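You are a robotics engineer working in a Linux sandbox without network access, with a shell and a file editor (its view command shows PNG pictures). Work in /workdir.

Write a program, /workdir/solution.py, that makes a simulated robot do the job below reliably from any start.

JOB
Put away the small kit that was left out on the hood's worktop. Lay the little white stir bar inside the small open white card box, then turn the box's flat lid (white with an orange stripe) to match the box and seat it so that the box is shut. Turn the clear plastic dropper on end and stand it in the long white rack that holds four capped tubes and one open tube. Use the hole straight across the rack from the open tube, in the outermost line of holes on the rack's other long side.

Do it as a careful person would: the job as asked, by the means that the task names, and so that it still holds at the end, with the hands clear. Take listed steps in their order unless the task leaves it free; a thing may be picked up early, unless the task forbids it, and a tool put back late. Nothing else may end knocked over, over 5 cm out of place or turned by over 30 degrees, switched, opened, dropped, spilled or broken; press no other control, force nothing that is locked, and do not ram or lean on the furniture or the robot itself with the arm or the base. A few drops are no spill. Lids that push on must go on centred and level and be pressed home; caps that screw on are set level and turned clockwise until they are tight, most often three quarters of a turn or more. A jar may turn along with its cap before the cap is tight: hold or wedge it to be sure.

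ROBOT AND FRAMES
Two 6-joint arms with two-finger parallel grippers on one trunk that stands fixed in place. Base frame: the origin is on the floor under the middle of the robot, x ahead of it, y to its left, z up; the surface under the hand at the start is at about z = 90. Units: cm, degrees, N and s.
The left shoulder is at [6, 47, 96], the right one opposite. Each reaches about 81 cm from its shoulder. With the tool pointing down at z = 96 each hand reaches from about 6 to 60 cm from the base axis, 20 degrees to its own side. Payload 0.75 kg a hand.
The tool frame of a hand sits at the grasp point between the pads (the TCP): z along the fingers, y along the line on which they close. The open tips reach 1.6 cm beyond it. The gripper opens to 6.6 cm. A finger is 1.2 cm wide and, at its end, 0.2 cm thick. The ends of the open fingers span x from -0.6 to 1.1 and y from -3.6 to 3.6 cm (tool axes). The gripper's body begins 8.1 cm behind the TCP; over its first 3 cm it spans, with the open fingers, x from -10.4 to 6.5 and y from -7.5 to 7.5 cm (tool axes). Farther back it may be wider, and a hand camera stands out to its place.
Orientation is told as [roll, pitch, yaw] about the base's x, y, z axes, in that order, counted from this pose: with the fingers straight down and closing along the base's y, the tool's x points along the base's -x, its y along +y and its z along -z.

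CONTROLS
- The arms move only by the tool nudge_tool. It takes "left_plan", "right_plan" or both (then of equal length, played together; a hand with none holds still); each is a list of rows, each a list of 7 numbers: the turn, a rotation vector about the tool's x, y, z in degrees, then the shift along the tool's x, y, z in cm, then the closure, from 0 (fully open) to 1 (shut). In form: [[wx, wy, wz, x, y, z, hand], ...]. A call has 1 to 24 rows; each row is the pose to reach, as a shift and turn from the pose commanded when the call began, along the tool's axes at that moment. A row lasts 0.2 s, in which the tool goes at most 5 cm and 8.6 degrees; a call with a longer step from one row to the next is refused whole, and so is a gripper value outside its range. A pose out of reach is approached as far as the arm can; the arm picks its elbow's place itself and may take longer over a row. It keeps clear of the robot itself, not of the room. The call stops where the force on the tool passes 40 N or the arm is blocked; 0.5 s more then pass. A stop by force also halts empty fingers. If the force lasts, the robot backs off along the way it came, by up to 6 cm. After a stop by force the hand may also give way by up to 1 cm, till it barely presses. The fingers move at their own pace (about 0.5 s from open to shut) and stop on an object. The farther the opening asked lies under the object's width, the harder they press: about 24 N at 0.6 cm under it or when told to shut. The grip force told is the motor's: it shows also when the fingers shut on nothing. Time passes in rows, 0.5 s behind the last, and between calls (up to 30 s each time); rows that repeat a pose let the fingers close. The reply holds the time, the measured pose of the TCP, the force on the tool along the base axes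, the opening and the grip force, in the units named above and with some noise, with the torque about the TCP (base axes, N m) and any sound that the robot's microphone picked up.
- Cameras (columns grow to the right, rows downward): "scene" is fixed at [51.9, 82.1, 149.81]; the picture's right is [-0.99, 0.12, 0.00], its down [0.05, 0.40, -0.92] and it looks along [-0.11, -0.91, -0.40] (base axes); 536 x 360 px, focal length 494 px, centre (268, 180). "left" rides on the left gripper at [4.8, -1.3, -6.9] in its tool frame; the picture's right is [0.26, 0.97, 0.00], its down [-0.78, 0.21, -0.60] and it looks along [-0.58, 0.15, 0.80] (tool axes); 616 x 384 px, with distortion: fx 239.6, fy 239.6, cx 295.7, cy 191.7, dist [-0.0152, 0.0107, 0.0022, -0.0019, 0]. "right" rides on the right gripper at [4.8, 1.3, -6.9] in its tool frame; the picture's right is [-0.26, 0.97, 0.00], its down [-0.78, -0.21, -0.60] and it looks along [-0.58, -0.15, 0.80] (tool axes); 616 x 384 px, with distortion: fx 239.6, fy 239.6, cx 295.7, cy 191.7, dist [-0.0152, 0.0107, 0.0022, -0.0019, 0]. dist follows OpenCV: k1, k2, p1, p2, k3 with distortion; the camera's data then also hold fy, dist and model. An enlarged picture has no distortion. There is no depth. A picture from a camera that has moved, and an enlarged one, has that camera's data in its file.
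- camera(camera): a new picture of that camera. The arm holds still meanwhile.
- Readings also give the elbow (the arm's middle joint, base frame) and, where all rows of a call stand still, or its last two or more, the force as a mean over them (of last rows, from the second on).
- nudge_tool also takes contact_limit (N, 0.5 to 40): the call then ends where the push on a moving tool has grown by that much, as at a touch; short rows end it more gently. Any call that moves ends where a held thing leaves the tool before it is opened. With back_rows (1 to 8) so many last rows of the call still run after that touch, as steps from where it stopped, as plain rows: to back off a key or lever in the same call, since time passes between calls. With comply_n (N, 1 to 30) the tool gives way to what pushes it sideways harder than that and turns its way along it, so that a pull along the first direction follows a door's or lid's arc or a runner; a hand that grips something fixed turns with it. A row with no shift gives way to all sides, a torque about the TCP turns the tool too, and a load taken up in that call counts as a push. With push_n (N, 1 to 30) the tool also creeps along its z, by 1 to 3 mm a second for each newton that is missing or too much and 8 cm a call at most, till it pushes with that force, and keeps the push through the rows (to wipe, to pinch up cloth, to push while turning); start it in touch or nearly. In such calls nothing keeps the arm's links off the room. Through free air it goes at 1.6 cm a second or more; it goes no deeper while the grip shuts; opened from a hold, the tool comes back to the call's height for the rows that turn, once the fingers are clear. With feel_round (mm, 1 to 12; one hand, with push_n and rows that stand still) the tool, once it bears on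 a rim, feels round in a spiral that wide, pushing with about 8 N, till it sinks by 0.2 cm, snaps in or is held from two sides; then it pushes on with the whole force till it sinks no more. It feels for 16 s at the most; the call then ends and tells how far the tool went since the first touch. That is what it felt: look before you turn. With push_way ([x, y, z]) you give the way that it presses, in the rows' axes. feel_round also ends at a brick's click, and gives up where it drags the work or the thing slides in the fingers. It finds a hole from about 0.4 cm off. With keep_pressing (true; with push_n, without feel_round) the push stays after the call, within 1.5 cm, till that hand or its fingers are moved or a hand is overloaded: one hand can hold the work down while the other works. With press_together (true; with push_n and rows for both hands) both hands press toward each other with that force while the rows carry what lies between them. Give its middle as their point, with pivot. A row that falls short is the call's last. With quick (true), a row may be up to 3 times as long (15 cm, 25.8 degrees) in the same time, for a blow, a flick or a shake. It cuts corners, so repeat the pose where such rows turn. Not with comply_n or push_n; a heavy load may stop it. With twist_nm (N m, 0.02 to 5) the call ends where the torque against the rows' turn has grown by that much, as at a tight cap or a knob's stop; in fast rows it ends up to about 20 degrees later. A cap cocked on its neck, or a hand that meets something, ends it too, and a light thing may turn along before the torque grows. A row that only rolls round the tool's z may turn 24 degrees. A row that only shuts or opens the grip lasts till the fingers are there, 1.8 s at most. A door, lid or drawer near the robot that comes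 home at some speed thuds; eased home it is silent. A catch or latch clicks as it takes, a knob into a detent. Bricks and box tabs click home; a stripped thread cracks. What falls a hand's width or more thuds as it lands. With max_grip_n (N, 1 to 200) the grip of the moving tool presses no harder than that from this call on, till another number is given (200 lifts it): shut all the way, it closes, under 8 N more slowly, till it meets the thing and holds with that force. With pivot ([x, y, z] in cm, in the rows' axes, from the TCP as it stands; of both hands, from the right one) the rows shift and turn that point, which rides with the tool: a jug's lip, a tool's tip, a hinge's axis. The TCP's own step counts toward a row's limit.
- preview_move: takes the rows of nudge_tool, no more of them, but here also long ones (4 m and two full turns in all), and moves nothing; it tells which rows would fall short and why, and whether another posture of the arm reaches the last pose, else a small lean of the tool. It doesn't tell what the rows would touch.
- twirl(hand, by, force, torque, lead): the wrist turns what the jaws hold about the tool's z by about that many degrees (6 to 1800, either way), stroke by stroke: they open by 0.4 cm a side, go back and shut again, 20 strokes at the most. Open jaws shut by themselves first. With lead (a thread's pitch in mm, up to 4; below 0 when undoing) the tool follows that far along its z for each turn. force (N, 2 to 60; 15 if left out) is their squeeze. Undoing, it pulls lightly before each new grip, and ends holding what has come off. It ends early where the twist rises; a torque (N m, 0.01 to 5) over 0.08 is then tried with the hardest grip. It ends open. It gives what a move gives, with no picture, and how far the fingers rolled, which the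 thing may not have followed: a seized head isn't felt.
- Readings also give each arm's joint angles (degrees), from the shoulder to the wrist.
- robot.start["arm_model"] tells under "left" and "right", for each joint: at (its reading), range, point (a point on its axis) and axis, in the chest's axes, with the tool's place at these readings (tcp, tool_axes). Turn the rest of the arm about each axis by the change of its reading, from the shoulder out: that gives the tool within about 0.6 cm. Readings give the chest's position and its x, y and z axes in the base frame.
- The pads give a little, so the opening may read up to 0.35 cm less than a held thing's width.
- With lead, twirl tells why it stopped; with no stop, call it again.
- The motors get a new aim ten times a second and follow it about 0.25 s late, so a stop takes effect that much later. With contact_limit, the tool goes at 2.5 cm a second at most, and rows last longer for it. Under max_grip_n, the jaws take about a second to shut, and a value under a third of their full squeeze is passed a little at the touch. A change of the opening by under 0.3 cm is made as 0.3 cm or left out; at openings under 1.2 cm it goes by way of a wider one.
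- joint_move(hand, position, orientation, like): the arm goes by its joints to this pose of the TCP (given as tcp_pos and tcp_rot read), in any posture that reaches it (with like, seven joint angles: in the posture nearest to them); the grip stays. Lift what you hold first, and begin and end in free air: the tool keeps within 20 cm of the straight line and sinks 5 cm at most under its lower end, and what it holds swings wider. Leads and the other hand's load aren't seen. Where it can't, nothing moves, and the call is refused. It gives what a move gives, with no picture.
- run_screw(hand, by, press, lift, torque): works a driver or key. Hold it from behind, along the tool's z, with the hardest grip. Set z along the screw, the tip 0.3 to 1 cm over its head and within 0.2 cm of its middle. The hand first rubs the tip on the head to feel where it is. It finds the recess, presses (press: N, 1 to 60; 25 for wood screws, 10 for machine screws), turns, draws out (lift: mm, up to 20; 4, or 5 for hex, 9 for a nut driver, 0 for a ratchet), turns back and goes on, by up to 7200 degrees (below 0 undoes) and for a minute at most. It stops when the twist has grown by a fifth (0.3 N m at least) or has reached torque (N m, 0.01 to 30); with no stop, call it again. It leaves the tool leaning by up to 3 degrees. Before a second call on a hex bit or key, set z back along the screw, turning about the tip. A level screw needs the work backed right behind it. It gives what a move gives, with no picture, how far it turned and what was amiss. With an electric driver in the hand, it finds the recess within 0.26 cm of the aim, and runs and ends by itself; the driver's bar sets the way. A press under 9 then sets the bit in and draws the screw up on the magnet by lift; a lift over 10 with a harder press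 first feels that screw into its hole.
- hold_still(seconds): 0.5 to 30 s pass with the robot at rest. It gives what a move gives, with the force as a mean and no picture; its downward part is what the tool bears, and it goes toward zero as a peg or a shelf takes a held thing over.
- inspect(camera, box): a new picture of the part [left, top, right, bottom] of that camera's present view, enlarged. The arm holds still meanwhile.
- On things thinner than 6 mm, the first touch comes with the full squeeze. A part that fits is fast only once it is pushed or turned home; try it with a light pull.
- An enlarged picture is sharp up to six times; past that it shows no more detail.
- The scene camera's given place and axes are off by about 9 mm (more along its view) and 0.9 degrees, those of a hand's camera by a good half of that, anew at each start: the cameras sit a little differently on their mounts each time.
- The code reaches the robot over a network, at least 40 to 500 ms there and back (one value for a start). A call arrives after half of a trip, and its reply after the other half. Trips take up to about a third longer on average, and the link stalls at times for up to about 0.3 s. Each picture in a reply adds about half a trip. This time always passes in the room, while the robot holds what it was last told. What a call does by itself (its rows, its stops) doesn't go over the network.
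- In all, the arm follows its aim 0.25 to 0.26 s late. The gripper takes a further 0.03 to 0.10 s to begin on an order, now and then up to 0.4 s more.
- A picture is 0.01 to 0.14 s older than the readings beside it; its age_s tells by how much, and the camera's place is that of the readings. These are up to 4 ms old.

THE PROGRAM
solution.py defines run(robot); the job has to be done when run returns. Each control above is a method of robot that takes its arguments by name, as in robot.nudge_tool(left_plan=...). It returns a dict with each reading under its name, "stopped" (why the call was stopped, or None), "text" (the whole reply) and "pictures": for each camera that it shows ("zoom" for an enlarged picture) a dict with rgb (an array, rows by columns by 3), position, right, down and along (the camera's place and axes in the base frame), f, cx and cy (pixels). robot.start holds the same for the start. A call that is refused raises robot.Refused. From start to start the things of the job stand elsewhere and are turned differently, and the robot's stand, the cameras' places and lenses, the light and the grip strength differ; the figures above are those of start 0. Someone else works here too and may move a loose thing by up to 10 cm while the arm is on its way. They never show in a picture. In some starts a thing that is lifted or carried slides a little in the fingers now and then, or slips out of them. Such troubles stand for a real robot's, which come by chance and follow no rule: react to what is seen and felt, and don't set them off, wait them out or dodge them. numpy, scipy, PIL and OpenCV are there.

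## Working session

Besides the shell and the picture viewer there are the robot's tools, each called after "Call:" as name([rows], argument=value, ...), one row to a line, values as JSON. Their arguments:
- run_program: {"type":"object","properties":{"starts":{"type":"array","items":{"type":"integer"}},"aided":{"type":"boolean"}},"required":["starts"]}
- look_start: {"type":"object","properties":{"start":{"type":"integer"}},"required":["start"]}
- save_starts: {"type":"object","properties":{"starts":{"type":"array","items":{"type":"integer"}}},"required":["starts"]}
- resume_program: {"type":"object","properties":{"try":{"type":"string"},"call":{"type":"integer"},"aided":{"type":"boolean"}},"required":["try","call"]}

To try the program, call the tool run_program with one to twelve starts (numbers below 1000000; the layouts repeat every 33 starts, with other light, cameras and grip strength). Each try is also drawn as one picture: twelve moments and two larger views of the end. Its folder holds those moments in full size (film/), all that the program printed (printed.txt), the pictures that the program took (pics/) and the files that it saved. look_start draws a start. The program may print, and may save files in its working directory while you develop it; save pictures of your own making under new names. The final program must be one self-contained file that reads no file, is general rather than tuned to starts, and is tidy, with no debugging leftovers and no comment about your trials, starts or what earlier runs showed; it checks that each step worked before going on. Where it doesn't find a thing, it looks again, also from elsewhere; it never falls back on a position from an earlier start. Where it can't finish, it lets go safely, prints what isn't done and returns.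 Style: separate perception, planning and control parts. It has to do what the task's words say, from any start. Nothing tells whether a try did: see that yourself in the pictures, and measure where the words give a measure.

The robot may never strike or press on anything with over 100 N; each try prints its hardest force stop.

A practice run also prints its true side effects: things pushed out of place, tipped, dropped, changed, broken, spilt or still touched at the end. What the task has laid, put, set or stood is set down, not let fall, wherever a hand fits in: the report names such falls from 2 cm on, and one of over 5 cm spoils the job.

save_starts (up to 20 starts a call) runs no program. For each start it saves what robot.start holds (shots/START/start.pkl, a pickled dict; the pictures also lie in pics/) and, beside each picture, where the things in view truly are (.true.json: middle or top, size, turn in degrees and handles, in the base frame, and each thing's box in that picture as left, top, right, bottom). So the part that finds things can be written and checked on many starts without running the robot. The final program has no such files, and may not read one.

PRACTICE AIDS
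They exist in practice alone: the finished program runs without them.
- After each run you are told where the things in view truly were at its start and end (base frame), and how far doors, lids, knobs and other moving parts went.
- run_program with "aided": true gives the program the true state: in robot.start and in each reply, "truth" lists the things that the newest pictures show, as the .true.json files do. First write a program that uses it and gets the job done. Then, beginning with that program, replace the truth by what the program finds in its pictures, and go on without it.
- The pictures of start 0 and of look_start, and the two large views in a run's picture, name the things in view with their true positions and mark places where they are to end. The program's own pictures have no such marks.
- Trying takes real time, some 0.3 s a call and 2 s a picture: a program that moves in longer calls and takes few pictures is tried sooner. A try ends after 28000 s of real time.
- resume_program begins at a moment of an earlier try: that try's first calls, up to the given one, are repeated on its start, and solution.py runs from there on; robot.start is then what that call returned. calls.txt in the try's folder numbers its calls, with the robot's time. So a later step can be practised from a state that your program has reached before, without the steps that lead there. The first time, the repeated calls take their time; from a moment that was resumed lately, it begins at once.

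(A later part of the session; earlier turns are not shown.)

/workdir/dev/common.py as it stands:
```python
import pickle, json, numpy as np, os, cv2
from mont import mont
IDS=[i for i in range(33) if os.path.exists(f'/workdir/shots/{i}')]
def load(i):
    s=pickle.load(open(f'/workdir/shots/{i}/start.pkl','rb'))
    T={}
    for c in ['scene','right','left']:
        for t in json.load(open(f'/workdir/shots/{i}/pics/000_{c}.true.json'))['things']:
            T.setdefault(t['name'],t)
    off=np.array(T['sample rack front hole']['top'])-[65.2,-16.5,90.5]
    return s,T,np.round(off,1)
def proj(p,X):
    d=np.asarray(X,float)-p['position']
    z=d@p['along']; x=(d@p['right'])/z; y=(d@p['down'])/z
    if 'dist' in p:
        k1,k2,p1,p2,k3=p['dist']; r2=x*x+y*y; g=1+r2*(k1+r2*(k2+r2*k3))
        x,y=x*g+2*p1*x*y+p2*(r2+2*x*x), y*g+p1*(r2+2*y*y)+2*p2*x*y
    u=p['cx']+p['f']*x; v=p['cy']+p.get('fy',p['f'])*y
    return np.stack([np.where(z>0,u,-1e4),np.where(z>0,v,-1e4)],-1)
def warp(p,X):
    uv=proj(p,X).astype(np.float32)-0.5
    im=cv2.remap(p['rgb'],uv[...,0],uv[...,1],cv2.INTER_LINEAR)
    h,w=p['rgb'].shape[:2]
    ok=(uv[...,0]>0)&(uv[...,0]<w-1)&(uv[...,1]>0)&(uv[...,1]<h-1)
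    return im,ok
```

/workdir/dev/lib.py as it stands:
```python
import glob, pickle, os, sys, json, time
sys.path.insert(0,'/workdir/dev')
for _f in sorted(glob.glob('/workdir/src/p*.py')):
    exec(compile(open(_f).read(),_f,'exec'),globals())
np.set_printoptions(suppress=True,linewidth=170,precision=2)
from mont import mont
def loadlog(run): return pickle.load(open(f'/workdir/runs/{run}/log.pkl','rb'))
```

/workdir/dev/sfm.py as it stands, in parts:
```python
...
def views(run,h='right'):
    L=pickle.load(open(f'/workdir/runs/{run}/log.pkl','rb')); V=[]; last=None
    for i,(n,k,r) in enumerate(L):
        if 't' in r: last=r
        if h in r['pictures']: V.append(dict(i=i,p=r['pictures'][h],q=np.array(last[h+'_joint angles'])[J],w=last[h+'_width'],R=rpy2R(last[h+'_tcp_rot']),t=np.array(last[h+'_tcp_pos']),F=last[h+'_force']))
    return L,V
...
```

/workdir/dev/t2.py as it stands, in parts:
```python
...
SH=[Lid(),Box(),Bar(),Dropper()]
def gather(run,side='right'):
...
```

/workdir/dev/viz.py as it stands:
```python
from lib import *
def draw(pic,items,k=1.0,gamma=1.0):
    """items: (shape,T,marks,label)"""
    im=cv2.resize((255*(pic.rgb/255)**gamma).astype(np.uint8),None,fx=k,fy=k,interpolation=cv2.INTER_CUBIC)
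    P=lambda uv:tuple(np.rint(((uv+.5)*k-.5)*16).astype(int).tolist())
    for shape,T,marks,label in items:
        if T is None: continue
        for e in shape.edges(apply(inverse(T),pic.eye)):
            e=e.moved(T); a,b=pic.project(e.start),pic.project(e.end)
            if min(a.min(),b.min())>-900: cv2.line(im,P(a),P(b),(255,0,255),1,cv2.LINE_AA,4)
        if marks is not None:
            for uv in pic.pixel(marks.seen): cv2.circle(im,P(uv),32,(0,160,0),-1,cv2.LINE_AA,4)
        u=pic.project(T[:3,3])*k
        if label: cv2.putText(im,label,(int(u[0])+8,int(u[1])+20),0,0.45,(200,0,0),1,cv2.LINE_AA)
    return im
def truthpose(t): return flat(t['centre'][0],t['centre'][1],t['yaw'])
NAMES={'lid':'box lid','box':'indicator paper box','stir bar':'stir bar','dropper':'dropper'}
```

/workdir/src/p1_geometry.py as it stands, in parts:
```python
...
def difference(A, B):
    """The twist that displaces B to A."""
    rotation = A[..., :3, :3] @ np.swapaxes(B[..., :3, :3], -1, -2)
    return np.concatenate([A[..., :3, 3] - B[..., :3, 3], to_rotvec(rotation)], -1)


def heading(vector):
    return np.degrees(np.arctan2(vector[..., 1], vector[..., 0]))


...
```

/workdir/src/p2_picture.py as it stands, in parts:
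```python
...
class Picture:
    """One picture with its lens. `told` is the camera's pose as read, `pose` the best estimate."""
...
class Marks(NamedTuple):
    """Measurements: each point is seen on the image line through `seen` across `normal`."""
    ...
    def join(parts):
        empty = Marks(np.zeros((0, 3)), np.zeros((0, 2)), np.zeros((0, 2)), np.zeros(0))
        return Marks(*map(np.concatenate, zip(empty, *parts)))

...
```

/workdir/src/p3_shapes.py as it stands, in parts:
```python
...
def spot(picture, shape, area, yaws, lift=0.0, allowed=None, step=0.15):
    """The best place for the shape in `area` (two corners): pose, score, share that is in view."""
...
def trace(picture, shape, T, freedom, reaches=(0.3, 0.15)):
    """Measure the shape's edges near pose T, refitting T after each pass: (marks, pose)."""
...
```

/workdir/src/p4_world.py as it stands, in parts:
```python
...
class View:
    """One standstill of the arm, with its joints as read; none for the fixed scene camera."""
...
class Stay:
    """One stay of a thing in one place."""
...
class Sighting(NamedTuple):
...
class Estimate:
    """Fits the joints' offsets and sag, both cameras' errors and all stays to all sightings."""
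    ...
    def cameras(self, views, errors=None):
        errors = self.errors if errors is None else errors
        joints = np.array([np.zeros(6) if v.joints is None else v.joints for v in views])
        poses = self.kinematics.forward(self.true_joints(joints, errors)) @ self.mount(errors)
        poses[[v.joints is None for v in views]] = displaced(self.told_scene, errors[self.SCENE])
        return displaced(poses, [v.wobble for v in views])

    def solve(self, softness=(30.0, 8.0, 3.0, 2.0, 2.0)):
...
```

```bash
cd /workdir && cat dev/t4.py dev/t1.py dev/mont.py dev/mm.py dev/tab.py; ls runs/006_start8 runs/006_start8/pics | head -60; cat runs/006_start8/printed.txt | head -70
```

```text
from t2 import *
def calibrated(run,shapes=SH[:3]):
    K,M,V,F,truth,mount=gather(run); E=Estimate(K,M,np.eye(4)); E.fingers=Marks.join(F); E.solve()
    stays={sh.name:Stay(sh,truthpose(truth[NAMES[sh.name]])) for sh in SH}; views={}
    V=[p for p in V if np.isfinite(p.joints).all()]
    for p in V: p.view=views.setdefault(p.t,View(p.joints))
    for rnd in range(2):
        E.sightings=[]
        for p in V:
            p.pose=E.cameras([p.view])[0]
            for sh in shapes:
                P=stays[sh.name].pose; c=P[:2,3]; g=[3.5,.4][rnd]
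                P,sc,seen=spot(p,sh,[c-g,c+g],heading(P[:,0])+np.arange(-12,13,3)/(1+3*rnd))
                if sc>.45 and seen>.7: E.sightings.append(Sighting(p.view,stays[sh.name],trace(p,sh,P,[.5,.5,.5,3,3,3] if rnd==0 else [.2,.2,.03,.3,.3,2],(.45,.25,.15)[rnd:])[0]))
        E.solve()
    for p in V: p.pose=E.cameras([p.view])[0]
    return E,V,stays,truth
if __name__=='__main__':
    ims=[]
    for run in ('004_start0','005_start12','005_start15'):
        E,V,stays,truth=calibrated(run); print(E.errors)
        D=displaced(np.eye(4),0*np.zeros(6))
        A=stays['lid'].pose@inverse(truthpose(truth['box lid']))
        T=A@truthpose(truth['dropper'])
        V=[p for p in V if p.shows(apply(T,row((-7.7,0,.6),(7.7,0,.6),9))).all()]
        V.sort(key=lambda p:-p.scale(T[:3,3])*0+np.degrees(np.arctan2(*apply(inverse(T),p.eye)[1:])))
        for p in [V[0],V[len(V)//2],V[-1],max(V,key=lambda p:p.scale(T[:3,3]))]:
            e=apply(inverse(T),p.eye); ac=unit(np.cross(X,e-.65*UP))
            u,v=np.meshgrid(np.arange(-9,9,.01),np.arange(-.6*2,.6*2,.02)); W=apply(T,(u[...,None]*X+v[...,None]*ac+.65*UP).reshape(-1,3)).reshape(u.shape+(3,))
            px=p.project(W); im=np.dstack([p.sample(p.rgb[...,c].copy(),px) for c in range(3)]); im=np.clip((im-np.median(im))*3+128,0,255).astype(np.uint8).copy()
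            im[60,::4]=(255,0,0); im[::4,100::100]=(255,0,0); im[[10,110],::8]=(0,0,255)
            cv2.putText(im,f'{run} {e.round(0)}',(5,15),0,.5,(255,0,0)); ims.append(im)
    mont(ims[:10],1,'/workdir/tmp/a.png')
from viz import *
from common import load, IDS
from scenecal import adj
C=pickle.load(open('/workdir/tmp/scenecal.pkl','rb'))
for i in IDS:
    s,T,off=load(i); pic=Picture(adj(s['pictures']['scene'],C[i])); out=f'{i:2d} '
    t0=time.time()
    for sh in (Lid(),Box(),Bar(),Dropper()):
        P,sc,seen=spot(pic,sh,np.array([[35.5,-26.5],[60,3]])+off[:2],np.arange(0,sh.period,4))
        t=T.get(NAMES[sh.name])
        if t: d=difference(P,truthpose(t)); out+=f'| {sh.name} {sc:.2f} {seen:.1f} d {np.hypot(*d[:2]):4.1f} {wrap(d[5],sh.period):4.0f}'
    print(out,round(time.time()-t0,1))
import pickle, numpy as np, os, cv2, sys
def mont(ims, cols, name):
    h=max(i.shape[0] for i in ims); w=max(i.shape[1] for i in ims)
    rows=(len(ims)+cols-1)//cols
    M=np.zeros((rows*h,cols*w,3),np.uint8)
    for k,i in enumerate(ims):
        M[(k//cols)*h:(k//cols)*h+i.shape[0],(k%cols)*w:(k%cols)*w+i.shape[1]]=i
    cv2.imwrite(name,M[:,:,::-1])
if __name__=='__main__':
    ids=[i for i in range(33) if os.path.exists(f'shots/{i}')]
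    for c in ['scene','right']:
        for k in range(0,len(ids),12):
            ims=[]
            for i in ids[k:k+12]:
                s=pickle.load(open(f'shots/{i}/start.pkl','rb'))
                im=s['pictures'][c]['rgb'].copy()
                cv2.putText(im,str(i),(5,25),0,0.8,(255,0,0),2)
                ims.append(im)
            mont(ims,3,f'tmp/m_{c}_{k//12}.png')
import sys, cv2, numpy as np, os
sys.path.insert(0,'/workdir/dev')
from mont import mont
out=sys.argv[1]; cols=int(sys.argv[2])
ims=[]
for f in sys.argv[3:]:
    im=cv2.imread(f)[:,:,::-1].copy()
    cv2.putText(im,os.path.basename(f)[:-4],(5,18),0,0.55,(255,0,0),2)
    ims.append(im)
mont(ims,cols,out)
from lib import *
from common import load, IDS
from collections import Counter
C=Counter()
for i in IDS:
    s,T,off=load(i); S=np.array([6,-47. if off[1]<30 else 47])
    out=f'{i:2d} off {off[0]:4.0f} {off[1]:4.0f} |'
    for n in('stir bar','indicator paper box','box lid','dropper'):
        if n not in T: out+=' '*27+'|'; continue
        c=np.array(T[n]['centre']); d=c[:2]-S
        out+=f" {c[0]-off[0]:4.1f} {c[1]-off[1]:5.1f} y{T[n]['yaw']:4.0f} r{np.hypot(*d):3.0f} a{wrap(T[n]['yaw']-heading(d),360 if n=='dropper' else 180):4.0f}|"
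    d=np.array(T['sample rack front hole']['top'][:2])-S
    print(out,f'{np.hypot(*d):3.0f} {heading(d):3.0f}',(np.array(s['right_tcp_pos'])-off)[:2].round(0),(np.array(s['left_tcp_pos'])-off)[:2].round(0))
    for n,t in T.items():
        c=t.get('centre',t.get('top')); C[(n,tuple(np.round(np.array(c)-off,0).tolist()),tuple(t.get('size',[])))]+=1
for k,v in sorted(C.items()):
    if k[0] not in('stir bar','indicator paper box','dropper') and 25<k[1][0]<80 and -50<k[1][1]<45: print(k,v)
runs/006_start8:
calls.txt
film
film.png
log.pkl
pics
printed.txt
solution.py

runs/006_start8/pics:
000_left.json
000_left.png
000_right.json
000_right.png
000_scene.json
000_scene.png
005_right.json
005_right.png
007_zoom.json
007_zoom.png
009_right.json
009_right.png
010_zoom.json
010_zoom.png
015_right.json
015_right.png
016_zoom.json
016_zoom.png
018_right.json
018_right.png
019_zoom.json
019_zoom.png
022_right.json
022_right.png
023_zoom.json
023_zoom.png
025_right.json
025_right.png
026_zoom.json
026_zoom.png
030_right.json
030_right.png
031_zoom.json
031_zoom.png
034_right.json
034_right.png
035_zoom.json
035_zoom.png
038_right.json
038_right.png
039_zoom.json
039_zoom.png
043_right.json
043_right.png
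044_zoom.json
044_zoom.png
route 3 [-32. -45. 115.   0. 110. -32.] clear [3.93 4.22] 0.1
  miss [ 0.6  -0.21 -0.19  1.31  1.69  0.43] [ 0.11 -0.01 -0.14  0.   -0.07 -0.12  0.12  0.61  0.38  0.3   0.38  0.22]
t: 6.2
left_tcp_pos: [14.78, 41.26, 111.89]
left_tcp_rot: [-1.3, -1.6, -0.5]
left_force: [4.4, -4.0, 8.1]
left_wrist_torque: [-0.13, -0.3, 0.1]
left_width: 6.59
left_grip_force: 0.1
left_joint angles: [32.7, -47.4, 0.0, 115.6, 0.2, 109.8, 32.2]
left_elbow: [-9.22, 56.7, 120.69]
right_tcp_pos: [27.56, -8.79, 111.05]
right_tcp_rot: [-0.9, 0.5, 0.1]
right_force: [0.5, 1.8, 5.3]
right_wrist_torque: [-0.06, 0.02, -0.02]
right_width: 6.59
right_grip_force: 0.0
right_joint angles: [60.5, 19.3, 0.0, 53.9, 0.1, 107.9, 60.4]
right_elbow: [13.59, -33.5, 122.29]
chest position: [0.0, -0.0, 95.99]
chest axes: [[1.0, 0.0, 0.0], [0.0, 1.0, 0.0], [0.0, 0.0, 1.0]]
plan 0.1
route 2 [ 55.  10.  69.  -0.  78. 151.] clear [4.33 4.58] 0.1
  miss [-0.15  0.11  0.49  0.52 -0.08  0.11] [ 0.08 -1.05 -0.11  0.16 -0.09  0.04  0.13  1.2   0.38  0.26  0.33  0.26]
plan 0.1
route 2 [51. 23. 57. 24. 73. 78.] clear [4.57 4.22] 0.1
  miss [ 0.06 -0.07  0.65  0.48 -0.76  0.1 ] [ 0.07 -1.28 -0.27  0.04 -0.09 -0.09  0.13  0.96  0.49  0.2   0.33  0.31]
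plan 0.1
route 2 [  67.   36.   56.  -38.   56. -154.] clear [4.2  3.69] 0.1
  miss [ 0.18 -0.16  0.1   0.01 -0.12 -0.31] [-0.02 -1.31 -0.3  -0.06 -0.02 -0.02  0.09  0.95  0.49  0.22  0.32  0.3 ]
plan 0.2
route 2 [  50.   25.   47.  -14.   88. -117.] clear [3.68 1.67] 0.1
  miss [ 0.11 -0.1   0.03  0.1  -0.16 -0.14] [-0.09 -1.33 -0.27 -0.1  -0.1   0.01  0.11  0.96  0.49  0.2   0.29  0.3 ]
plan 0.1
route 3 [ 51.  23.  64. -37.  60. -67.] clear [1.8  1.08] 0.1
  miss [-0.05 -0.05  0.5   0.29 -0.36  0.02] [-0.09 -1.33 -0.3  -0.15 -0.09 -0.02  0.11  0.95  0.48  0.21  0.29  0.3 ]
plan 0.1
route 2 [  50.   26.   58.  -35.   63. -100.] clear [0.98 1.51] 0.1
  miss [ 0.01  0.11  0.    0.3  -0.03 -0.25] [-0.06 -1.28 -0.36 -0.17 -0.09  0.24  0.11  0.97  0.51  0.22  0.28  0.25]
plan 0.2
route 2 [ 68.  31.  59. -34.  54. 139.] clear [1.39 3.92] 0.1
  miss [ 0.   -0.04  0.4  -0.28 -0.51 -0.01] [-0.03 -1.33 -0.48 -0.28  0.08  0.02  0.11  0.94  0.43  0.18  0.22  0.21]
plan 0.1
route 2 [ 48.  38.  57.   8.  37. 109.] clear [3.92 2.64] 0.1
  miss [0.02 0.08 0.04 0.3  0.11 0.27] [-0.03 -1.3  -0.56  0.01  0.08 -0.17  0.11  0.94  0.45  0.19  0.23  0.23]
plan 0.1
route 2 [53. 26. 57. -7. 88.  5.] clear [2.6  2.88] 0.1
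  miss [-0.17 -0.07  0.04 -0.01  0.18 -0.17] [-0.01 -1.36 -0.52  0.07  0.23 -0.02  0.11  0.96  0.45  0.18  0.25  0.22]
plan 0.1
route 2 [  43.   30.   55.   21.   65. -157.] clear [2.88 0.51] 0.1
  miss [-0.03 -0.01 -0.31 -0.18  0.28 -0.17] [-0.   -1.31 -0.46  0.04  0.21  0.12  0.11  0.98  0.44  0.17  0.25  0.22]
[-0.07  0.    0.11] [-0.06  0.01  0.12] [-0.05  0.01  0.11] [-0.02 -1.42 -0.42  0.18  0.14  0.05  0.11  1.01  0.42  0.19  0.25  0.22]
[ 0.15  0.05 -0.1 ] [ 0.05 -0.03 -0.06] [ 0.02  0.07 -0.02] [-0.01 -1.42 -0.44  0.11 -0.03  0.07  0.11  1.01  0.42  0.21  0.22  0.23]
[ 0.12  0.03 -0.06] [ 0.    0.03 -0.03] [-0.01  0.04 -0.05] [-0.04 -1.36 -0.46  0.13 -0.1   0.07  0.12  1.02  0.43  0.21  0.22  0.23]
[-0.06  0.06 -0.01] [-0.01 -0.02 -0.07] [-0.04  0.04  0.04] [ 0.   -1.35 -0.47  0.07 -0.1  -0.03  0.12  1.02  0.43  0.2   0.22  0.21]
[-0.04  0.02 -0.16] [-0.09  0.04  0.16] [0.01 0.07 0.15] [ 0.01 -1.31 -0.47  0.11 -0.13 -0.01  0.13  1.02  0.44  0.21  0.22  0.21]
[-0.06 -0.06  0.4 ] [-0.01 -0.04  0.  ] [-0.01 -0.13  0.12] [ 0.01 -1.51 -0.48  0.03 -0.05  0.01  0.12  1.03  0.43  0.2   0.2   0.21]
[ 0.07 -0.03 -0.16] [-0.12  0.07  0.11] [-0.   -0.01 -0.07] [ 0.01 -1.51 -0.47  0.08 -0.05 -0.01  0.12  1.03  0.42  0.2   0.19  0.21]
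[ 0.01 -0.03 -0.1 ] [ 0.02 -0.03 -0.1 ] [-0.08  0.05  0.05] [ 0.01 -1.52 -0.45  0.13 -0.06  0.    0.12  1.03  0.43  0.2   0.19  0.21]
[0.06 0.04 0.02] [-0.07 -0.06 -0.09] [-0.03 -0.05 -0.09] [ 0.01 -1.51 -0.44  0.11  0.1   0.01  0.12  1.03  0.42  0.19  0.19  0.21]
[ 0.06 -0.06  0.22] [-0.01  0.11 -0.06] [ 0.07 -0.04 -0.17] [ 0.01 -1.61 -0.48  0.09  0.01 -0.03  0.12  1.03  0.42  0.17  0.19  0.21]
```

View /workdir/start0/pics/000_scene.png

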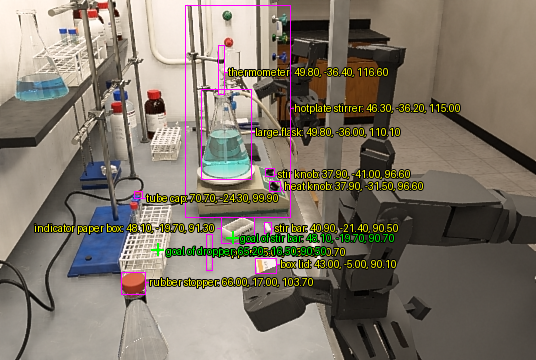

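```bash
cd /workdir && P=runs/006_start8/pics; python dev/mm.py tmp/a.png 3 $P/005_right.png $P/009_right.png $P/015_right.png $P/018_right.png $P/022_right.png $P/025_right.png $P/019_zoom.png $P/023_zoom.png $P/026_zoom.png; python dev/mm.py tmp/b.png 3 $P/030_right.png $P/034_right.png $P/038_right.png $P/031_zoom.png $P/035_zoom.png $P/039_zoom.png $P/043_right.png $P/044_zoom.png $P/007_zoom.png
```

```text
(no output)
```

View /workdir/tmp/a.png

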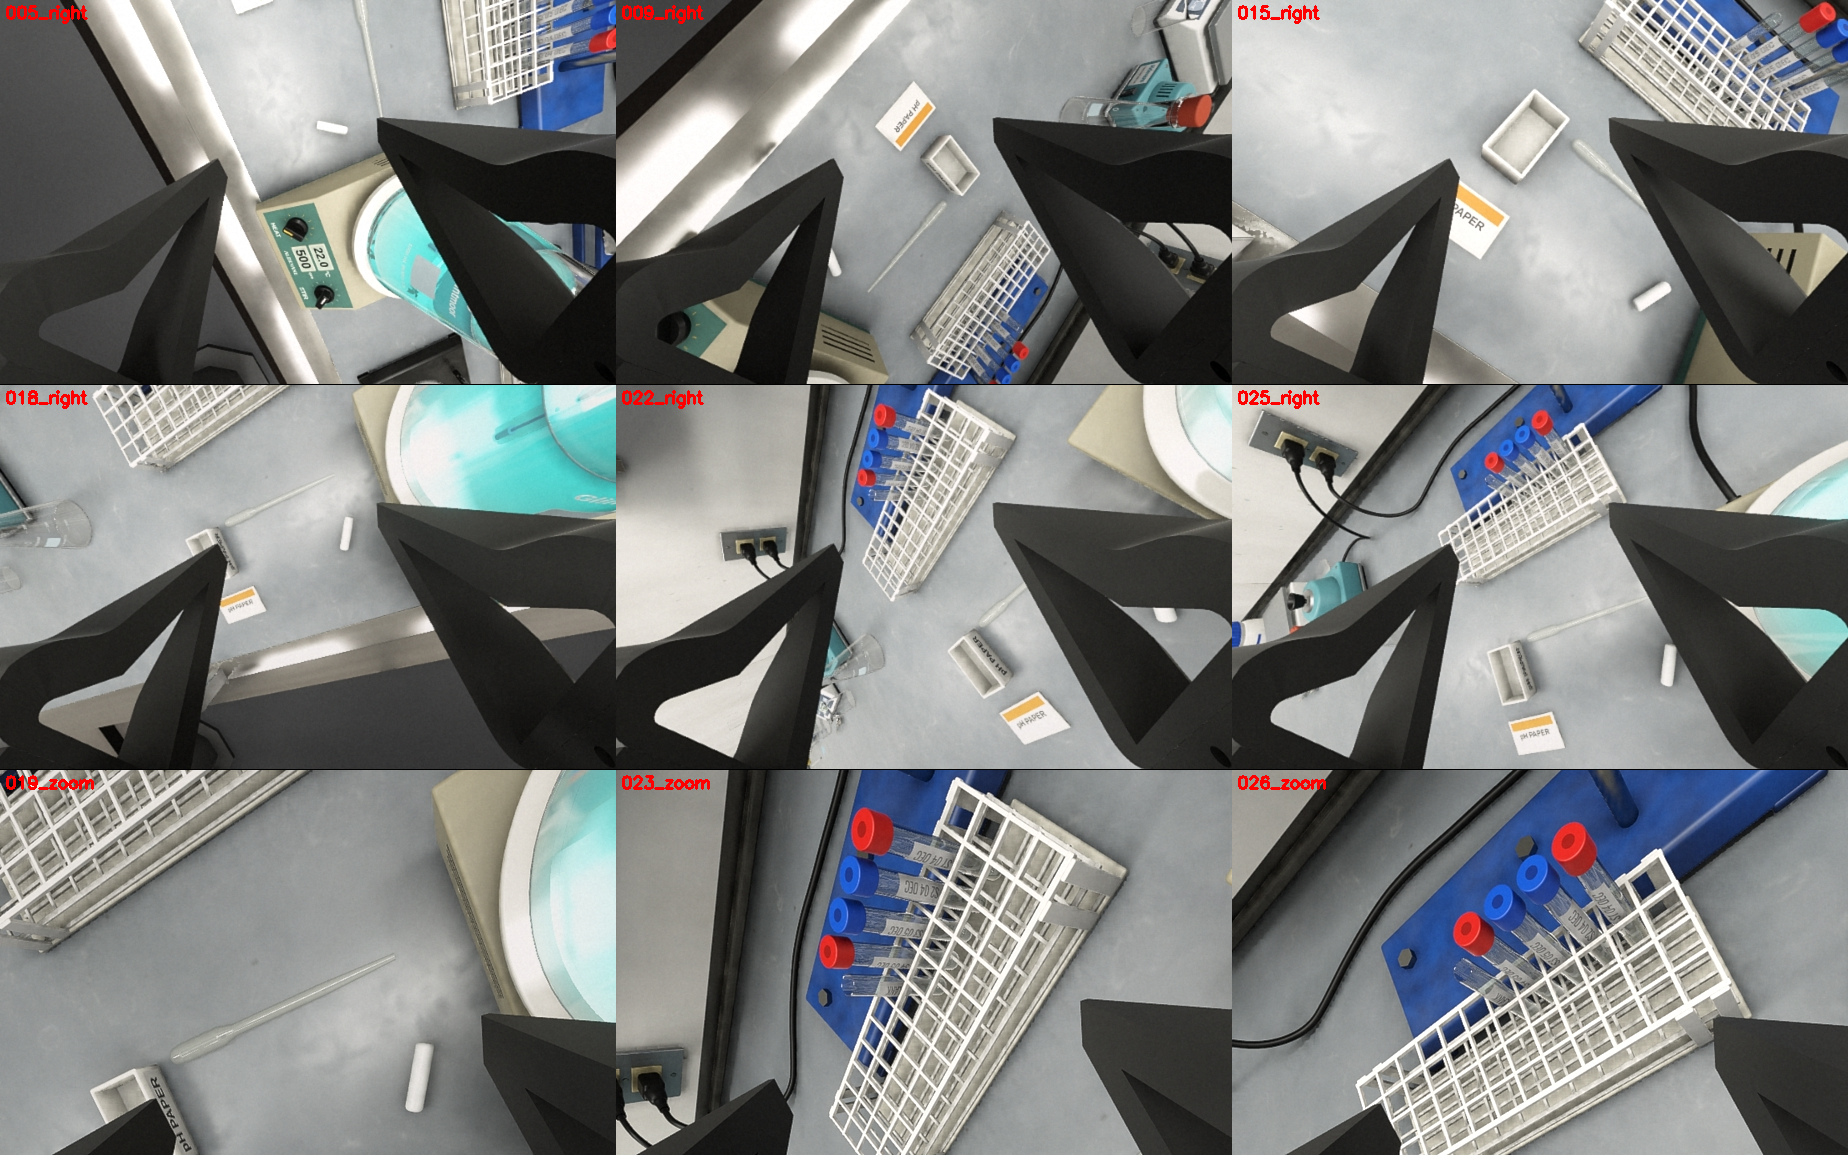

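View /workdir/tmp/b.png

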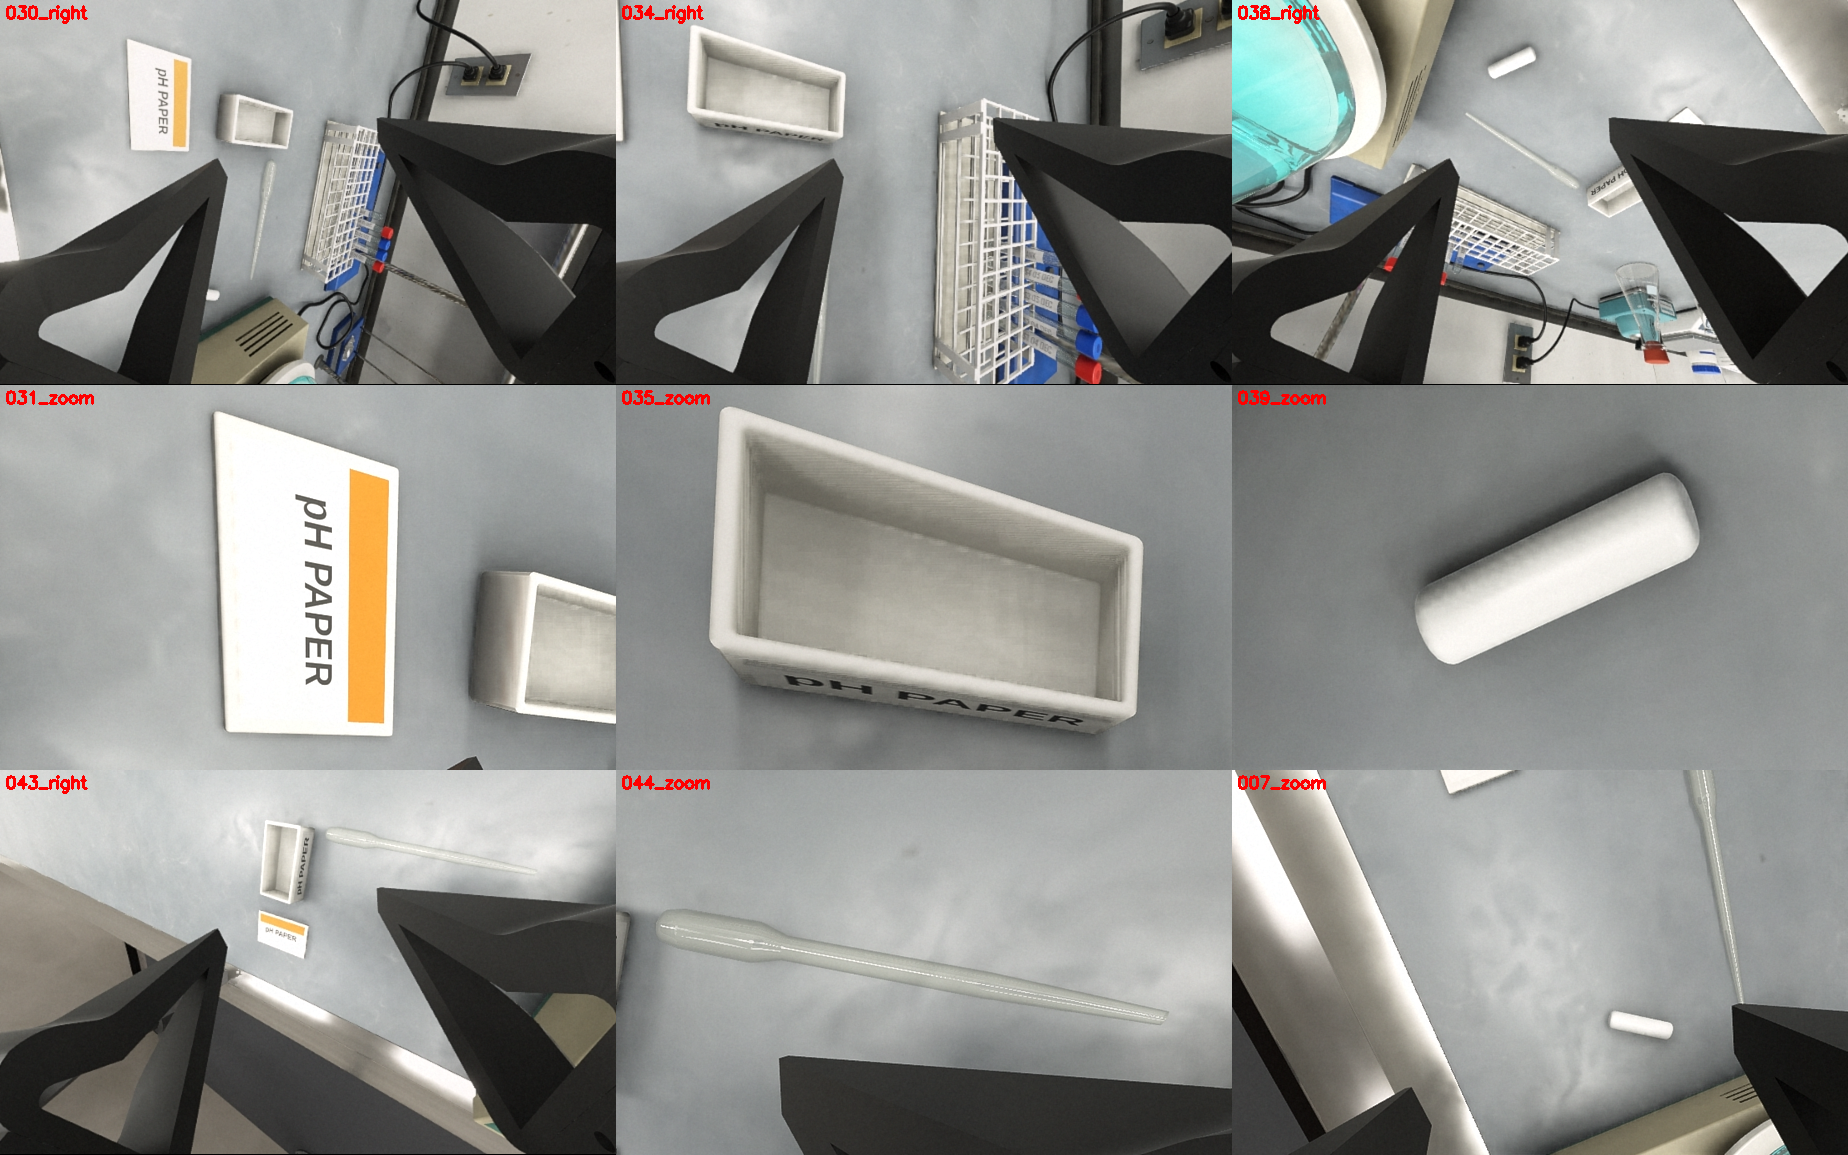

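```bash
cd /workdir && python - <<'E'
import json
d=json.load(open('shots/8/pics/000_scene.true.json'))
print({k:v for k,v in d.items() if k!='things'})
for t in d['things']:
    if any(w in t['name'] for w in ('lid','box','bar','dropper','rack','goal','blank')): print(t)
E
python dev/tab.py | head -34
```

```text
{'time_s': 0.0}
{'name': 'stir bar', 'centre': [41.8, -8.4, 90.5], 'size': [3.8, 1.0, 1.0], 'yaw': 148.0, 'tilt': 0, 'foot_top_z': [90.0, 91.0], 'box': [236, 251, 243, 272]}
{'name': 'indicator paper box', 'centre': [46.2, 9.4, 91.3], 'size': [7.0, 4.0, 2.7], 'yaw': -3.0, 'tilt': 0, 'foot_top_z': [90.0, 92.7], 'box': [309, 205, 349, 246]}
{'name': 'dropper', 'centre': [48.9, -1.9, 90.7], 'size': [15.5, 1.3, 1.4], 'yaw': -93.0, 'tilt': 0, 'foot_top_z': [90.0, 91.4], 'box': [256, 246, 326, 293]}
{'name': 'sample rack front hole', 'top': [60.2, -1.5, 90.5], 'size': [1.7, 1.7], 'yaw': -92.0}
{'name': 'box lid', 'centre': [38.0, 10.0, 90.1], 'size': [7.2, 4.2, 0.3], 'yaw': -90.0, 'tilt': 0, 'foot_top_z': [90.0, 90.3], 'box': [282, 186, 322, 216]}
{'name': 'sample rack', 'centre': [63.1, -0.7, 92.6], 'size': [23.6, 8.3, 5.2], 'yaw': -92.0, 'tilt': 0, 'foot_top_z': [90.0, 95.2], 'box': [282, 258, 410, 360]}
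 0 off    0    0 | 40.9 -21.4 y -82 r 43 a  62| 48.1 -19.7 y-141 r 50 a   6| 43.0  -5.0 y -90 r 56 a  41| 55.0 -13.0 y -90 r 60 a-125|  67  27 [ 32. -28.] [40. 47.]
 1 off   -5    5 | 41.7 -11.6 y -83 r 51 a  44| 52.9 -18.3 y-154 r 54 a -13| 43.0  -5.0 y -90 r 57 a  34| 50.1  -5.0 y  95 r 61 a  45|  65  33 [ 35. -24.] [45.  7.]
 2 off   -5    0 | 47.5 -24.3 y  31 r 43 a  -1| 38.3 -12.7 y 163 r 44 a -68| 43.0  -5.0 y -90 r 53 a  37| 53.0 -13.3 y  56 r 54 a  17|  62  29 [ 32. -23.] [35. 47.]
 3 off   -5    0 | 46.7 -25.5 y -17 r 42 a -48| 47.8 -10.6 y-180 r 52 a -45| 43.0  -5.0 y -90 r 53 a  37| 44.3 -15.5 y   2 r 46 a -41|  62  29 [ 36. -29.] [35. 47.]
 4 off    5    5 | 42.1 -23.7 y 174 r 50 a -41| 41.5 -13.7 y  61 r 56 a  18| 43.0  -5.0 y -90 r 63 a  42| 52.3 -14.8 y -95 r 63 a-131|  73  29 [ 25. -24.] [23.  0.]
 5 off   -5   15 | 36.8 -21.6 y-151 r 48 a -28| 43.7 -16.4 y -94 r 56 a  32| 43.0  -5.0 y -90 r 65 a  29| 52.1 -17.9 y -66 r 60 a-113|  71  40 [ 36. -32.] [32. -5.]
 6 off    0    0 | 36.1 -11.3 y  89 r 47 a  39| 48.3 -15.3 y 101 r 53 a  64| 43.0  -5.0 y -90 r 56 a  41| 55.0 -13.0 y -90 r 60 a-125|  67  27 [ 29. -20.] [40. 47.]
 7 off    0    0 | 42.0 -23.3 y  19 r 43 a -14| 43.9 -16.0 y -98 r 49 a  43| 43.0  -5.0 y -90 r 56 a  41| 51.0 -10.2 y  73 r 58 a  34|  67  27 [ 31. -28.] [30. 47.]
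 8 off   -5   15 | 46.8 -23.4 y 148 r 53 a -79| 51.2  -5.6 y  -3 r 69 a -58| 43.0  -5.0 y -90 r 65 a  29| 53.9 -16.9 y -93 r 62 a-139|  71  40 [ 33. -24.] [47.  9.]
 9 off   -5   15 | 38.6  -9.1 y -62 r 60 a  56| 44.9 -11.4 y   1 r 61 a -55| 43.0  -5.0 y -90 r 65 a  29| 52.8 -15.6 y -89 r 62 a-137|  71  40 [ 32. -26.] [46. 10.]
10 off   -5   15 | 40.4 -23.8 y  28 r 48 a -24| 47.8 -19.9 y  66 r 56 a  17| 43.0  -5.0 y -90 r 65 a  29| 47.5  -6.8 y  81 r 66 a  24|  71  40 [ 36. -32.] [31. -3.]
11 off   -5    0 | 41.9 -22.0 y 150 r 40 a -69| 50.4 -14.3 y  94 r 51 a  54| 43.0  -5.0 y -90 r 53 a  37| 55.0 -13.0 y -90 r 56 a-128|  62  29 [ 34. -20.] [45. 47.]
12 off    0   10 | 41.3 -19.5 y-126 r 52 a   7| 47.0 -12.6 y  23 r 60 a -24| 43.0  -5.0 y -90 r 64 a  35| 55.0 -13.0 y -90 r 66 a-132|  72  34 [ 31. -27.] [28. -1.]
13 off   -5    0 | 41.2 -18.4 y  49 r 42 a   6| 37.1  -4.5 y -90 r 50 a  32| 43.0  -5.0 y -90 r 53 a  37| 51.2 -10.9 y 100 r 54 a  58|  62  29 [ 35. -20.] [45. 47.]
14 off   -5   15 | 47.6 -25.4 y  34 r 52 a -11| 38.7 -16.7 y 138 r 53 a  79| 43.0  -5.0 y -90 r 65 a  29| 50.6  -9.0 y  78 r 66 a  25|  71  40 [ 37. -87.] [47.  4.]
15 off    0    5 | 47.0 -20.8 y -29 r 52 a -66| 41.8 -14.0 y-149 r 52 a -16| 43.0  -5.0 y -90 r 60 a  38| 55.5 -15.4 y -81 r 62 a-117|  69  31 [ 31. -23.] [40. 42.]
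16 off    0    0 | 37.2 -13.3 y -77 r 46 a  56| 47.8 -19.7 y  33 r 50 a  -0| 43.0  -5.0 y -90 r 56 a  41| 54.2  -6.2 y  76 r 63 a  36|  67  27 [ 29. -21.] [40. 47.]
17 off    0   -5 | 39.3 -23.8 y  96 r 38 a  67| 49.0 -19.5 y -82 r 49 a  70| 43.0  -5.0 y -90 r 52 a  45| 55.0 -13.0 y -90 r 57 a-121|  64  23 [ 33. -31.] [30. 52.]
18 off    0   10 | 47.8 -20.7 y  63 r 55 a  22| 37.4 -12.7 y  68 r 54 a  13| 43.0  -5.0 y -90 r 64 a  35| 54.8  -5.4 y 100 r 71 a  53|  72  34 [ 31. -83.] [28. -3.]
19 off    0    0 | 45.1 -23.0 y -12 r 46 a -44| 37.4 -14.8 y 118 r 45 a  72| 43.0  -5.0 y -90 r 56 a  41| 53.7 -10.8 y  76 r 60 a  39|  67  27 [ 31. -28.] [30. 47.]
20 off    0    0 | 46.7 -19.6 y -65 r 49 a  81| 40.6 -12.5 y 178 r 49 a -47| 43.0  -5.0 y -90 r 56 a  41| 51.9 -16.2 y -76 r 55 a-110|  67  27 [ 29. -20.] [40. 47.]
21 off    5    5 | 36.4 -20.2 y -55 r 48 a  83| 51.0 -18.7 y  -7 r 60 a -41| 43.0  -5.0 y -90 r 63 a  42| 57.1 -17.4 y  90 r 66 a  58|  73  29 [ 25. -24.] [35. 42.]
22 off   -5   15 | 45.6 -13.2 y -60 r 60 a  65| 45.4 -20.8 y  93 r 54 a  43| 43.0  -5.0 y -90 r 65 a  29| 52.9  -9.8 y  63 r 67 a  12|  71  40 [ 31. -28.] [48.  9.]
23 off   -5    5 | 42.5 -22.5 y  -7 r 43 a -50| 38.3 -12.3 y  -7 r 48 a -62| 43.0  -5.0 y -90 r 57 a  34| 51.9 -14.7 y  81 r 55 a  39|  65  33 [ 34. -25.] [45. 42.]
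24 off    0    0 | 49.3 -20.4 y 111 r 51 a  79| 48.2  -8.0 y -79 r 57 a  58| 43.0  -5.0 y -90 r 56 a  41| 54.2 -17.2 y  78 r 57 a  46|  67  27 [ 30. -19.] [40. 47.]
25 off   -5    0 | 38.8 -10.2 y 108 r 46 a  55| 48.0  -5.5 y  87 r 56 a  39| 43.0  -5.0 y -90 r 53 a  37| 49.8 -18.8 y 166 r 48 a 130|  62  29 [ 32. -23.] [35. 47.]
26 off    0    0 | 40.7 -15.9 y -27 r 47 a -69| 49.3 -23.7 y-165 r 49 a -13| 43.0  -5.0 y -90 r 56 a  41| 51.8  -4.5 y 105 r 62 a  62|  67  27 [ 29. -20.] [40. 47.]
27 off    0   10 | 43.8 -22.0 y 153 r 52 a -70| 40.7 -13.6 y-143 r 56 a -14| 43.0  -5.0 y -90 r 64 a  35| 53.2 -17.9 y  76 r 61 a  36|  72  34 [ 30. -29.] [28. -2.]
29 off    0   10 | 38.5 -16.1 y-174 r 52 a -46| 48.7 -15.4 y  56 r 60 a  12| 43.0  -5.0 y -90 r 64 a  35| 55.7 -13.2 y  87 r 66 a  46|  72  34 [ 27. -21.] [28. -3.]
30 off    0    5 | 40.3 -21.9 y -25 r 46 a -66| 39.2 -14.5 y  -7 r 50 a -55|                           | 49.9 -17.5 y  99 r 56 a  61|  69  31 [ 38. -37.] [40. 42.]
31 off   -5   15 | 39.1 -24.0 y 164 r 47 a -70| 37.6  -8.9 y  76 r 59 a  13| 43.0  -5.0 y -90 r 65 a  29| 52.9 -14.8 y-124 r 63 a-172|  71  40 [ 33. -23.] [32. -6.]
32 off   -5   55 | 42.8 -25.3 y 109 r 36 a -42| 45.6 -15.2 y-175 r 35 a  17|                           | 53.9 -19.3 y -95 r 44 a -80|  55  -9 [  35. -102.] [ 37. -20.]
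('box lid', (43.0, -5.0, 90.0), (7.2, 4.2, 0.3)) 30
('heat knob', (38.0, -32.0, 97.0), ()) 31
```

```bash
cd /workdir && cat dev/t2.py dev/ovl.py; P=runs/006_start32/pics; ls $P | grep png | tr '\n' ' '
```

```text
# offline: measure things in runs 004/005 and fit error models
from viz import *
from common import load
from rob import rpy2R
SH=[Lid(),Box(),Bar(),Dropper()]
def gather(run,side='right'):
    L=loadlog(run); K=Kinematics(L[0][2],side); Ms=[]; V=[]; truth={}
    for n,k,r in L:
        for t in r.get('truth',[]): truth.setdefault(t['name'],t)
        if 't' in r: last=r
        d=r['pictures'].get(side) or (r['pictures'].get('zoom') if k.get('camera')==side else None)
        if d is None: continue
        p=Picture(d); p.w=last[side+'_width']; p.flip=K.joints(last)[4]<0; p.t=last['t']; p.first=n=='start'; V.append(p)
        Ms.append(inverse(pose(rpy2R(last[side+'_tcp_rot']),last[side+'_tcp_pos']))@p.told)
    Ms=np.array(Ms); M=pose(Rotation.from_matrix(Ms[:,:3,:3]).mean().as_matrix(),np.median(Ms[:,:3,3],0))
    F=[]; mount=M
    for p in V:
        p.joints=K.solve(p.told@inverse(M),p.flip)
        if p.w>3.5 and len(F)<6:
            m=trace_fingers(p,mount,p.w,not F); F.append(m)
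            mount=inverse(fit_pose(Marks.join(F),M,np.eye(4),[.6,.6,.6,.3,.3,.3]))@M
    print(run,'mount',difference(mount,M),[len(f.sigma) for f in F])
    return K,M,V,F,truth,mount
if __name__=='__main__':
  for run in sys.argv[1:]:
    K,M,V,F,truth,mount=gather(run); S=[]; ims=[]
    for vi,p in enumerate(V):
        if not np.isfinite(p.joints).all(): continue
        p.pose=K.forward(p.joints)@mount; items=[]
        for sh in SH:
            t=truth[NAMES[sh.name]]; c=np.array(t['centre'][:2])
            P,sc,seen=spot(p,sh,[c-3.5,c+3.5],t['yaw']+np.arange(-12,13,3))
            if sc>0.45 and seen>.7:
                m,P2=trace(p,sh,P,[.5,.5,.5,3,3,3],(0.45,0.25,0.15)); S.append((vi,sh.name,m)); items.append((sh,P2,m,f'{sc:.2f}'))
        ims.append(draw(p,items))
    mont(ims[1:10],3,'/workdir/tmp/a.png')
    pickle.dump((K.__dict__,M,[(p.joints,p.t) for p in V],[tuple(f) for f in F],truth,[(a,b,tuple(c)) for a,b,c in S]),open(f'/workdir/tmp/S_{run}.pkl','wb'))
from scenecal import *
import sys
C=pickle.load(open('/workdir/tmp/scenecal.pkl','rb'))
def box(lo,hi):
    P=np.array([[[lo,hi][i][0],[lo,hi][j][1],[lo,hi][k][2]] for i in(0,1) for j in(0,1) for k in(0,1)],float)
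    return [(P[a],P[b]) for a in range(8) for b in range(a) if bin(a^b).count('1')==1]
def cyl(c,r,z0,z1,r1=None):
    r1=r if r1 is None else r1
    a=np.linspace(0,2*np.pi,13); L=[]
    for k in range(12):
        f=lambda a,r,z:np.array([c[0]+r*np.cos(a),c[1]+r*np.sin(a),z])
        L+=[(f(a[k],r,z0),f(a[k+1],r,z0)),(f(a[k],r1,z1),f(a[k+1],r1,z1))]
        if k%3==0: L.append((f(a[k],r,z0),f(a[k],r1,z1)))
    return L
exec(open('/workdir/dev/model.py').read())
ims=[]
for i in map(int,sys.argv[1:]):
    s,T,off=load(i); q=adj(s['pictures']['scene'],C[i]); k=1.7
    im=cv2.resize(q['rgb'],None,fx=k,fy=k,interpolation=cv2.INTER_CUBIC)
    for a,b in L:
        uv=proj(q,np.linspace(a,b,8)+off)*k
        for u,v in zip(uv[:-1],uv[1:]):
            if min(u[0],v[0])>-5000: cv2.line(im,tuple((u*16).astype(int)),tuple((v*16).astype(int)),(255,0,255),1,cv2.LINE_AA,4)
    cv2.putText(im,str(i),(5,25),0,0.8,(255,0,0),2)
    ims.append(im)
mont(ims,2,'/workdir/tmp/a.png')
000_left.png 000_right.png 000_scene.png 005_left.png 006_zoom.png 010_left.png 011_zoom.png 017_left.png 018_zoom.png 021_left.png 022_zoom.png 027_left.png 028_zoom.png 031_left.png 032_zoom.png 035_left.png 036_zoom.png 039_left.png 040_zoom.png 042_left.png 043_zoom.png 049_left.png 050_zoom.png 
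```

```bash
cd /workdir/dev && cat > t5.py <<'E'
# calibrate runs and cache; rectify the rack top
from t2 import *
def calibrated(run,side='right',shapes=SH[:3]):
    K,M,V,F,truth,mount=gather(run,side); E=Estimate(K,M,np.eye(4)); E.fingers=Marks.join(F); E.solve()
    stays={sh.name:Stay(sh,truthpose(truth[NAMES[sh.name]])) for sh in SH}; views={}
    V=[p for p in V if np.isfinite(p.joints).all()]
    for p in V: p.view=views.setdefault(p.t,View(p.joints))
    for rnd in range(2):
        E.sightings=[]
        for p in V:
            p.pose=E.cameras([p.view])[0]
            for sh in shapes:
                P=stays[sh.name].pose; c=P[:2,3]; g=[3.5,.4][rnd]
                P,sc,seen=spot(p,sh,[c-g,c+g],heading(P[:,0])+np.arange(-12,13,3)/(1+3*rnd))
                if sc>.45 and seen>.7: E.sightings.append(Sighting(p.view,stays[sh.name],trace(p,sh,P,[.5,.5,.5,3,3,3] if rnd==0 else [.2,.2,.03,.3,.3,2],(.45,.25,.15)[rnd:])[0]))
        E.solve()
    for p in V: p.pose=E.cameras([p.view])[0]
    return E,V,stays,truth
if __name__=='__main__':
    out={}
    for run,side in (('006_start8','right'),('006_start32','left'),('004_start0','right'),('005_start12','right'),('005_start15','right')):
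        E,V,stays,truth=calibrated(run,side); print(E.errors)
        for n,s in stays.items(): print(n,difference(s.pose,truthpose(truth[NAMES[n]])))
        L=loadlog(run); D=[]
        for n,k,r in L:
            d=r['pictures'].get(side) or (r['pictures'].get('zoom') if k.get('camera')==side else None)
            if d is not None:
                P=Picture(d); m=[p for p in V if np.allclose(p.told,P.told) and np.allclose(p.focal,P.focal) and np.allclose(p.centre,P.centre)]
                if m: D.append((d,m[0].pose))
        out[run]=(D,{n:s.pose for n,s in stays.items()},truth)
    pickle.dump(out,open('/workdir/tmp/cal.pkl','wb'))
E
time python t5.py
```

```text
006_start8 mount [ 0.05 -0.2  -0.39 -0.44 -0.76  0.1 ] [12, 12, 10, 12, 12, 12]
[ 0.15  0.35 -0.44 -0.95  0.16 -1.56  0.    0.01 -0.01 -0.09 -0.4   0.    0.04 -0.2  -0.4  -0.44 -0.69  0.1   0.    0.    0.    0.    0.    0.  ]
lid [ 0.27 -0.07  0.    0.    0.   -0.03]
box [ 0.29 -0.1   0.    0.    0.    0.38]
stir bar [ 0.35 -0.19  0.    0.    0.    0.28]
dropper [0. 0. 0. 0. 0. 0.]
006_start32 mount [ 0.12 -0.04  0.56  0.12 -0.1  -0.58] [12, 12, 0, 12, 4, 12]
[-0.24  0.52 -0.91  2.86 -0.79 -2.57  0.   -0.02  0.03 -0.19 -0.17  0.    0.11 -0.04  0.55  0.09  0.01 -0.61  0.    0.    0.    0.    0.    0.  ]
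lid [0.47 0.65 0.   0.   0.   0.68]
box [0.59 0.66 0.   0.   0.   0.93]
stir bar [0.75 0.39 0.   0.   0.   0.58]
dropper [0. 0. 0. 0. 0. 0.]
004_start0 mount [ 0.1   0.19 -0.92 -0.19 -0.42  0.43] [12, 12, 12, 12, 12, 12]
[ 0.23  0.09 -0.7  -2.34  1.19 -1.56  0.    0.03  0.01 -0.09 -0.46  0.    0.07  0.16 -0.96 -0.34 -0.15  0.34  0.    0.    0.    0.    0.    0.  ]
lid [ 0.2  -0.44  0.    0.    0.   -0.23]
box [ 0.13 -0.52  0.    0.    0.   -0.  ]
stir bar [ 0.15 -0.69  0.    0.    0.   -0.77]
dropper [0. 0. 0. 0. 0. 0.]
005_start12 mount [ 0.49  0.47 -0.12  0.11  0.47 -0.59] [12, 12, 12, 12, 12, 12]
[-0.3  -0.52  0.19  1.88  1.12  5.97  0.    0.01  0.01  0.01 -0.16  0.    0.49  0.46 -0.12  0.08  0.51 -0.62  0.    0.    0.    0.    0.    0.  ]
lid [-0.65  0.22  0.    0.    0.    0.04]
box [-0.63  0.2   0.    0.    0.    0.29]
stir bar [-0.58  0.18  0.    0.    0.   -0.04]
dropper [0. 0. 0. 0. 0. 0.]
005_start15 mount [-0.58  0.11  0.01  0.33  0.31  0.34] [12, 12, 12, 12, 12, 12]
[ 0.39 -0.18 -0.07 -2.11 -1.5   1.74  0.    0.01  0.04  0.28 -0.14  0.   -0.59  0.11  0.    0.34  0.4   0.34  0.    0.    0.    0.    0.    0.  ]
lid [ 0.7  -0.39  0.    0.    0.   -0.44]
box [ 0.63 -0.43  0.    0.    0.   -0.71]
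stir bar [ 0.75 -0.57  0.    0.    0.    0.12]
dropper [0. 0. 0. 0. 0. 0.]
real	0m18.914s
user	0m17.252s
sys	0m0.835s
```

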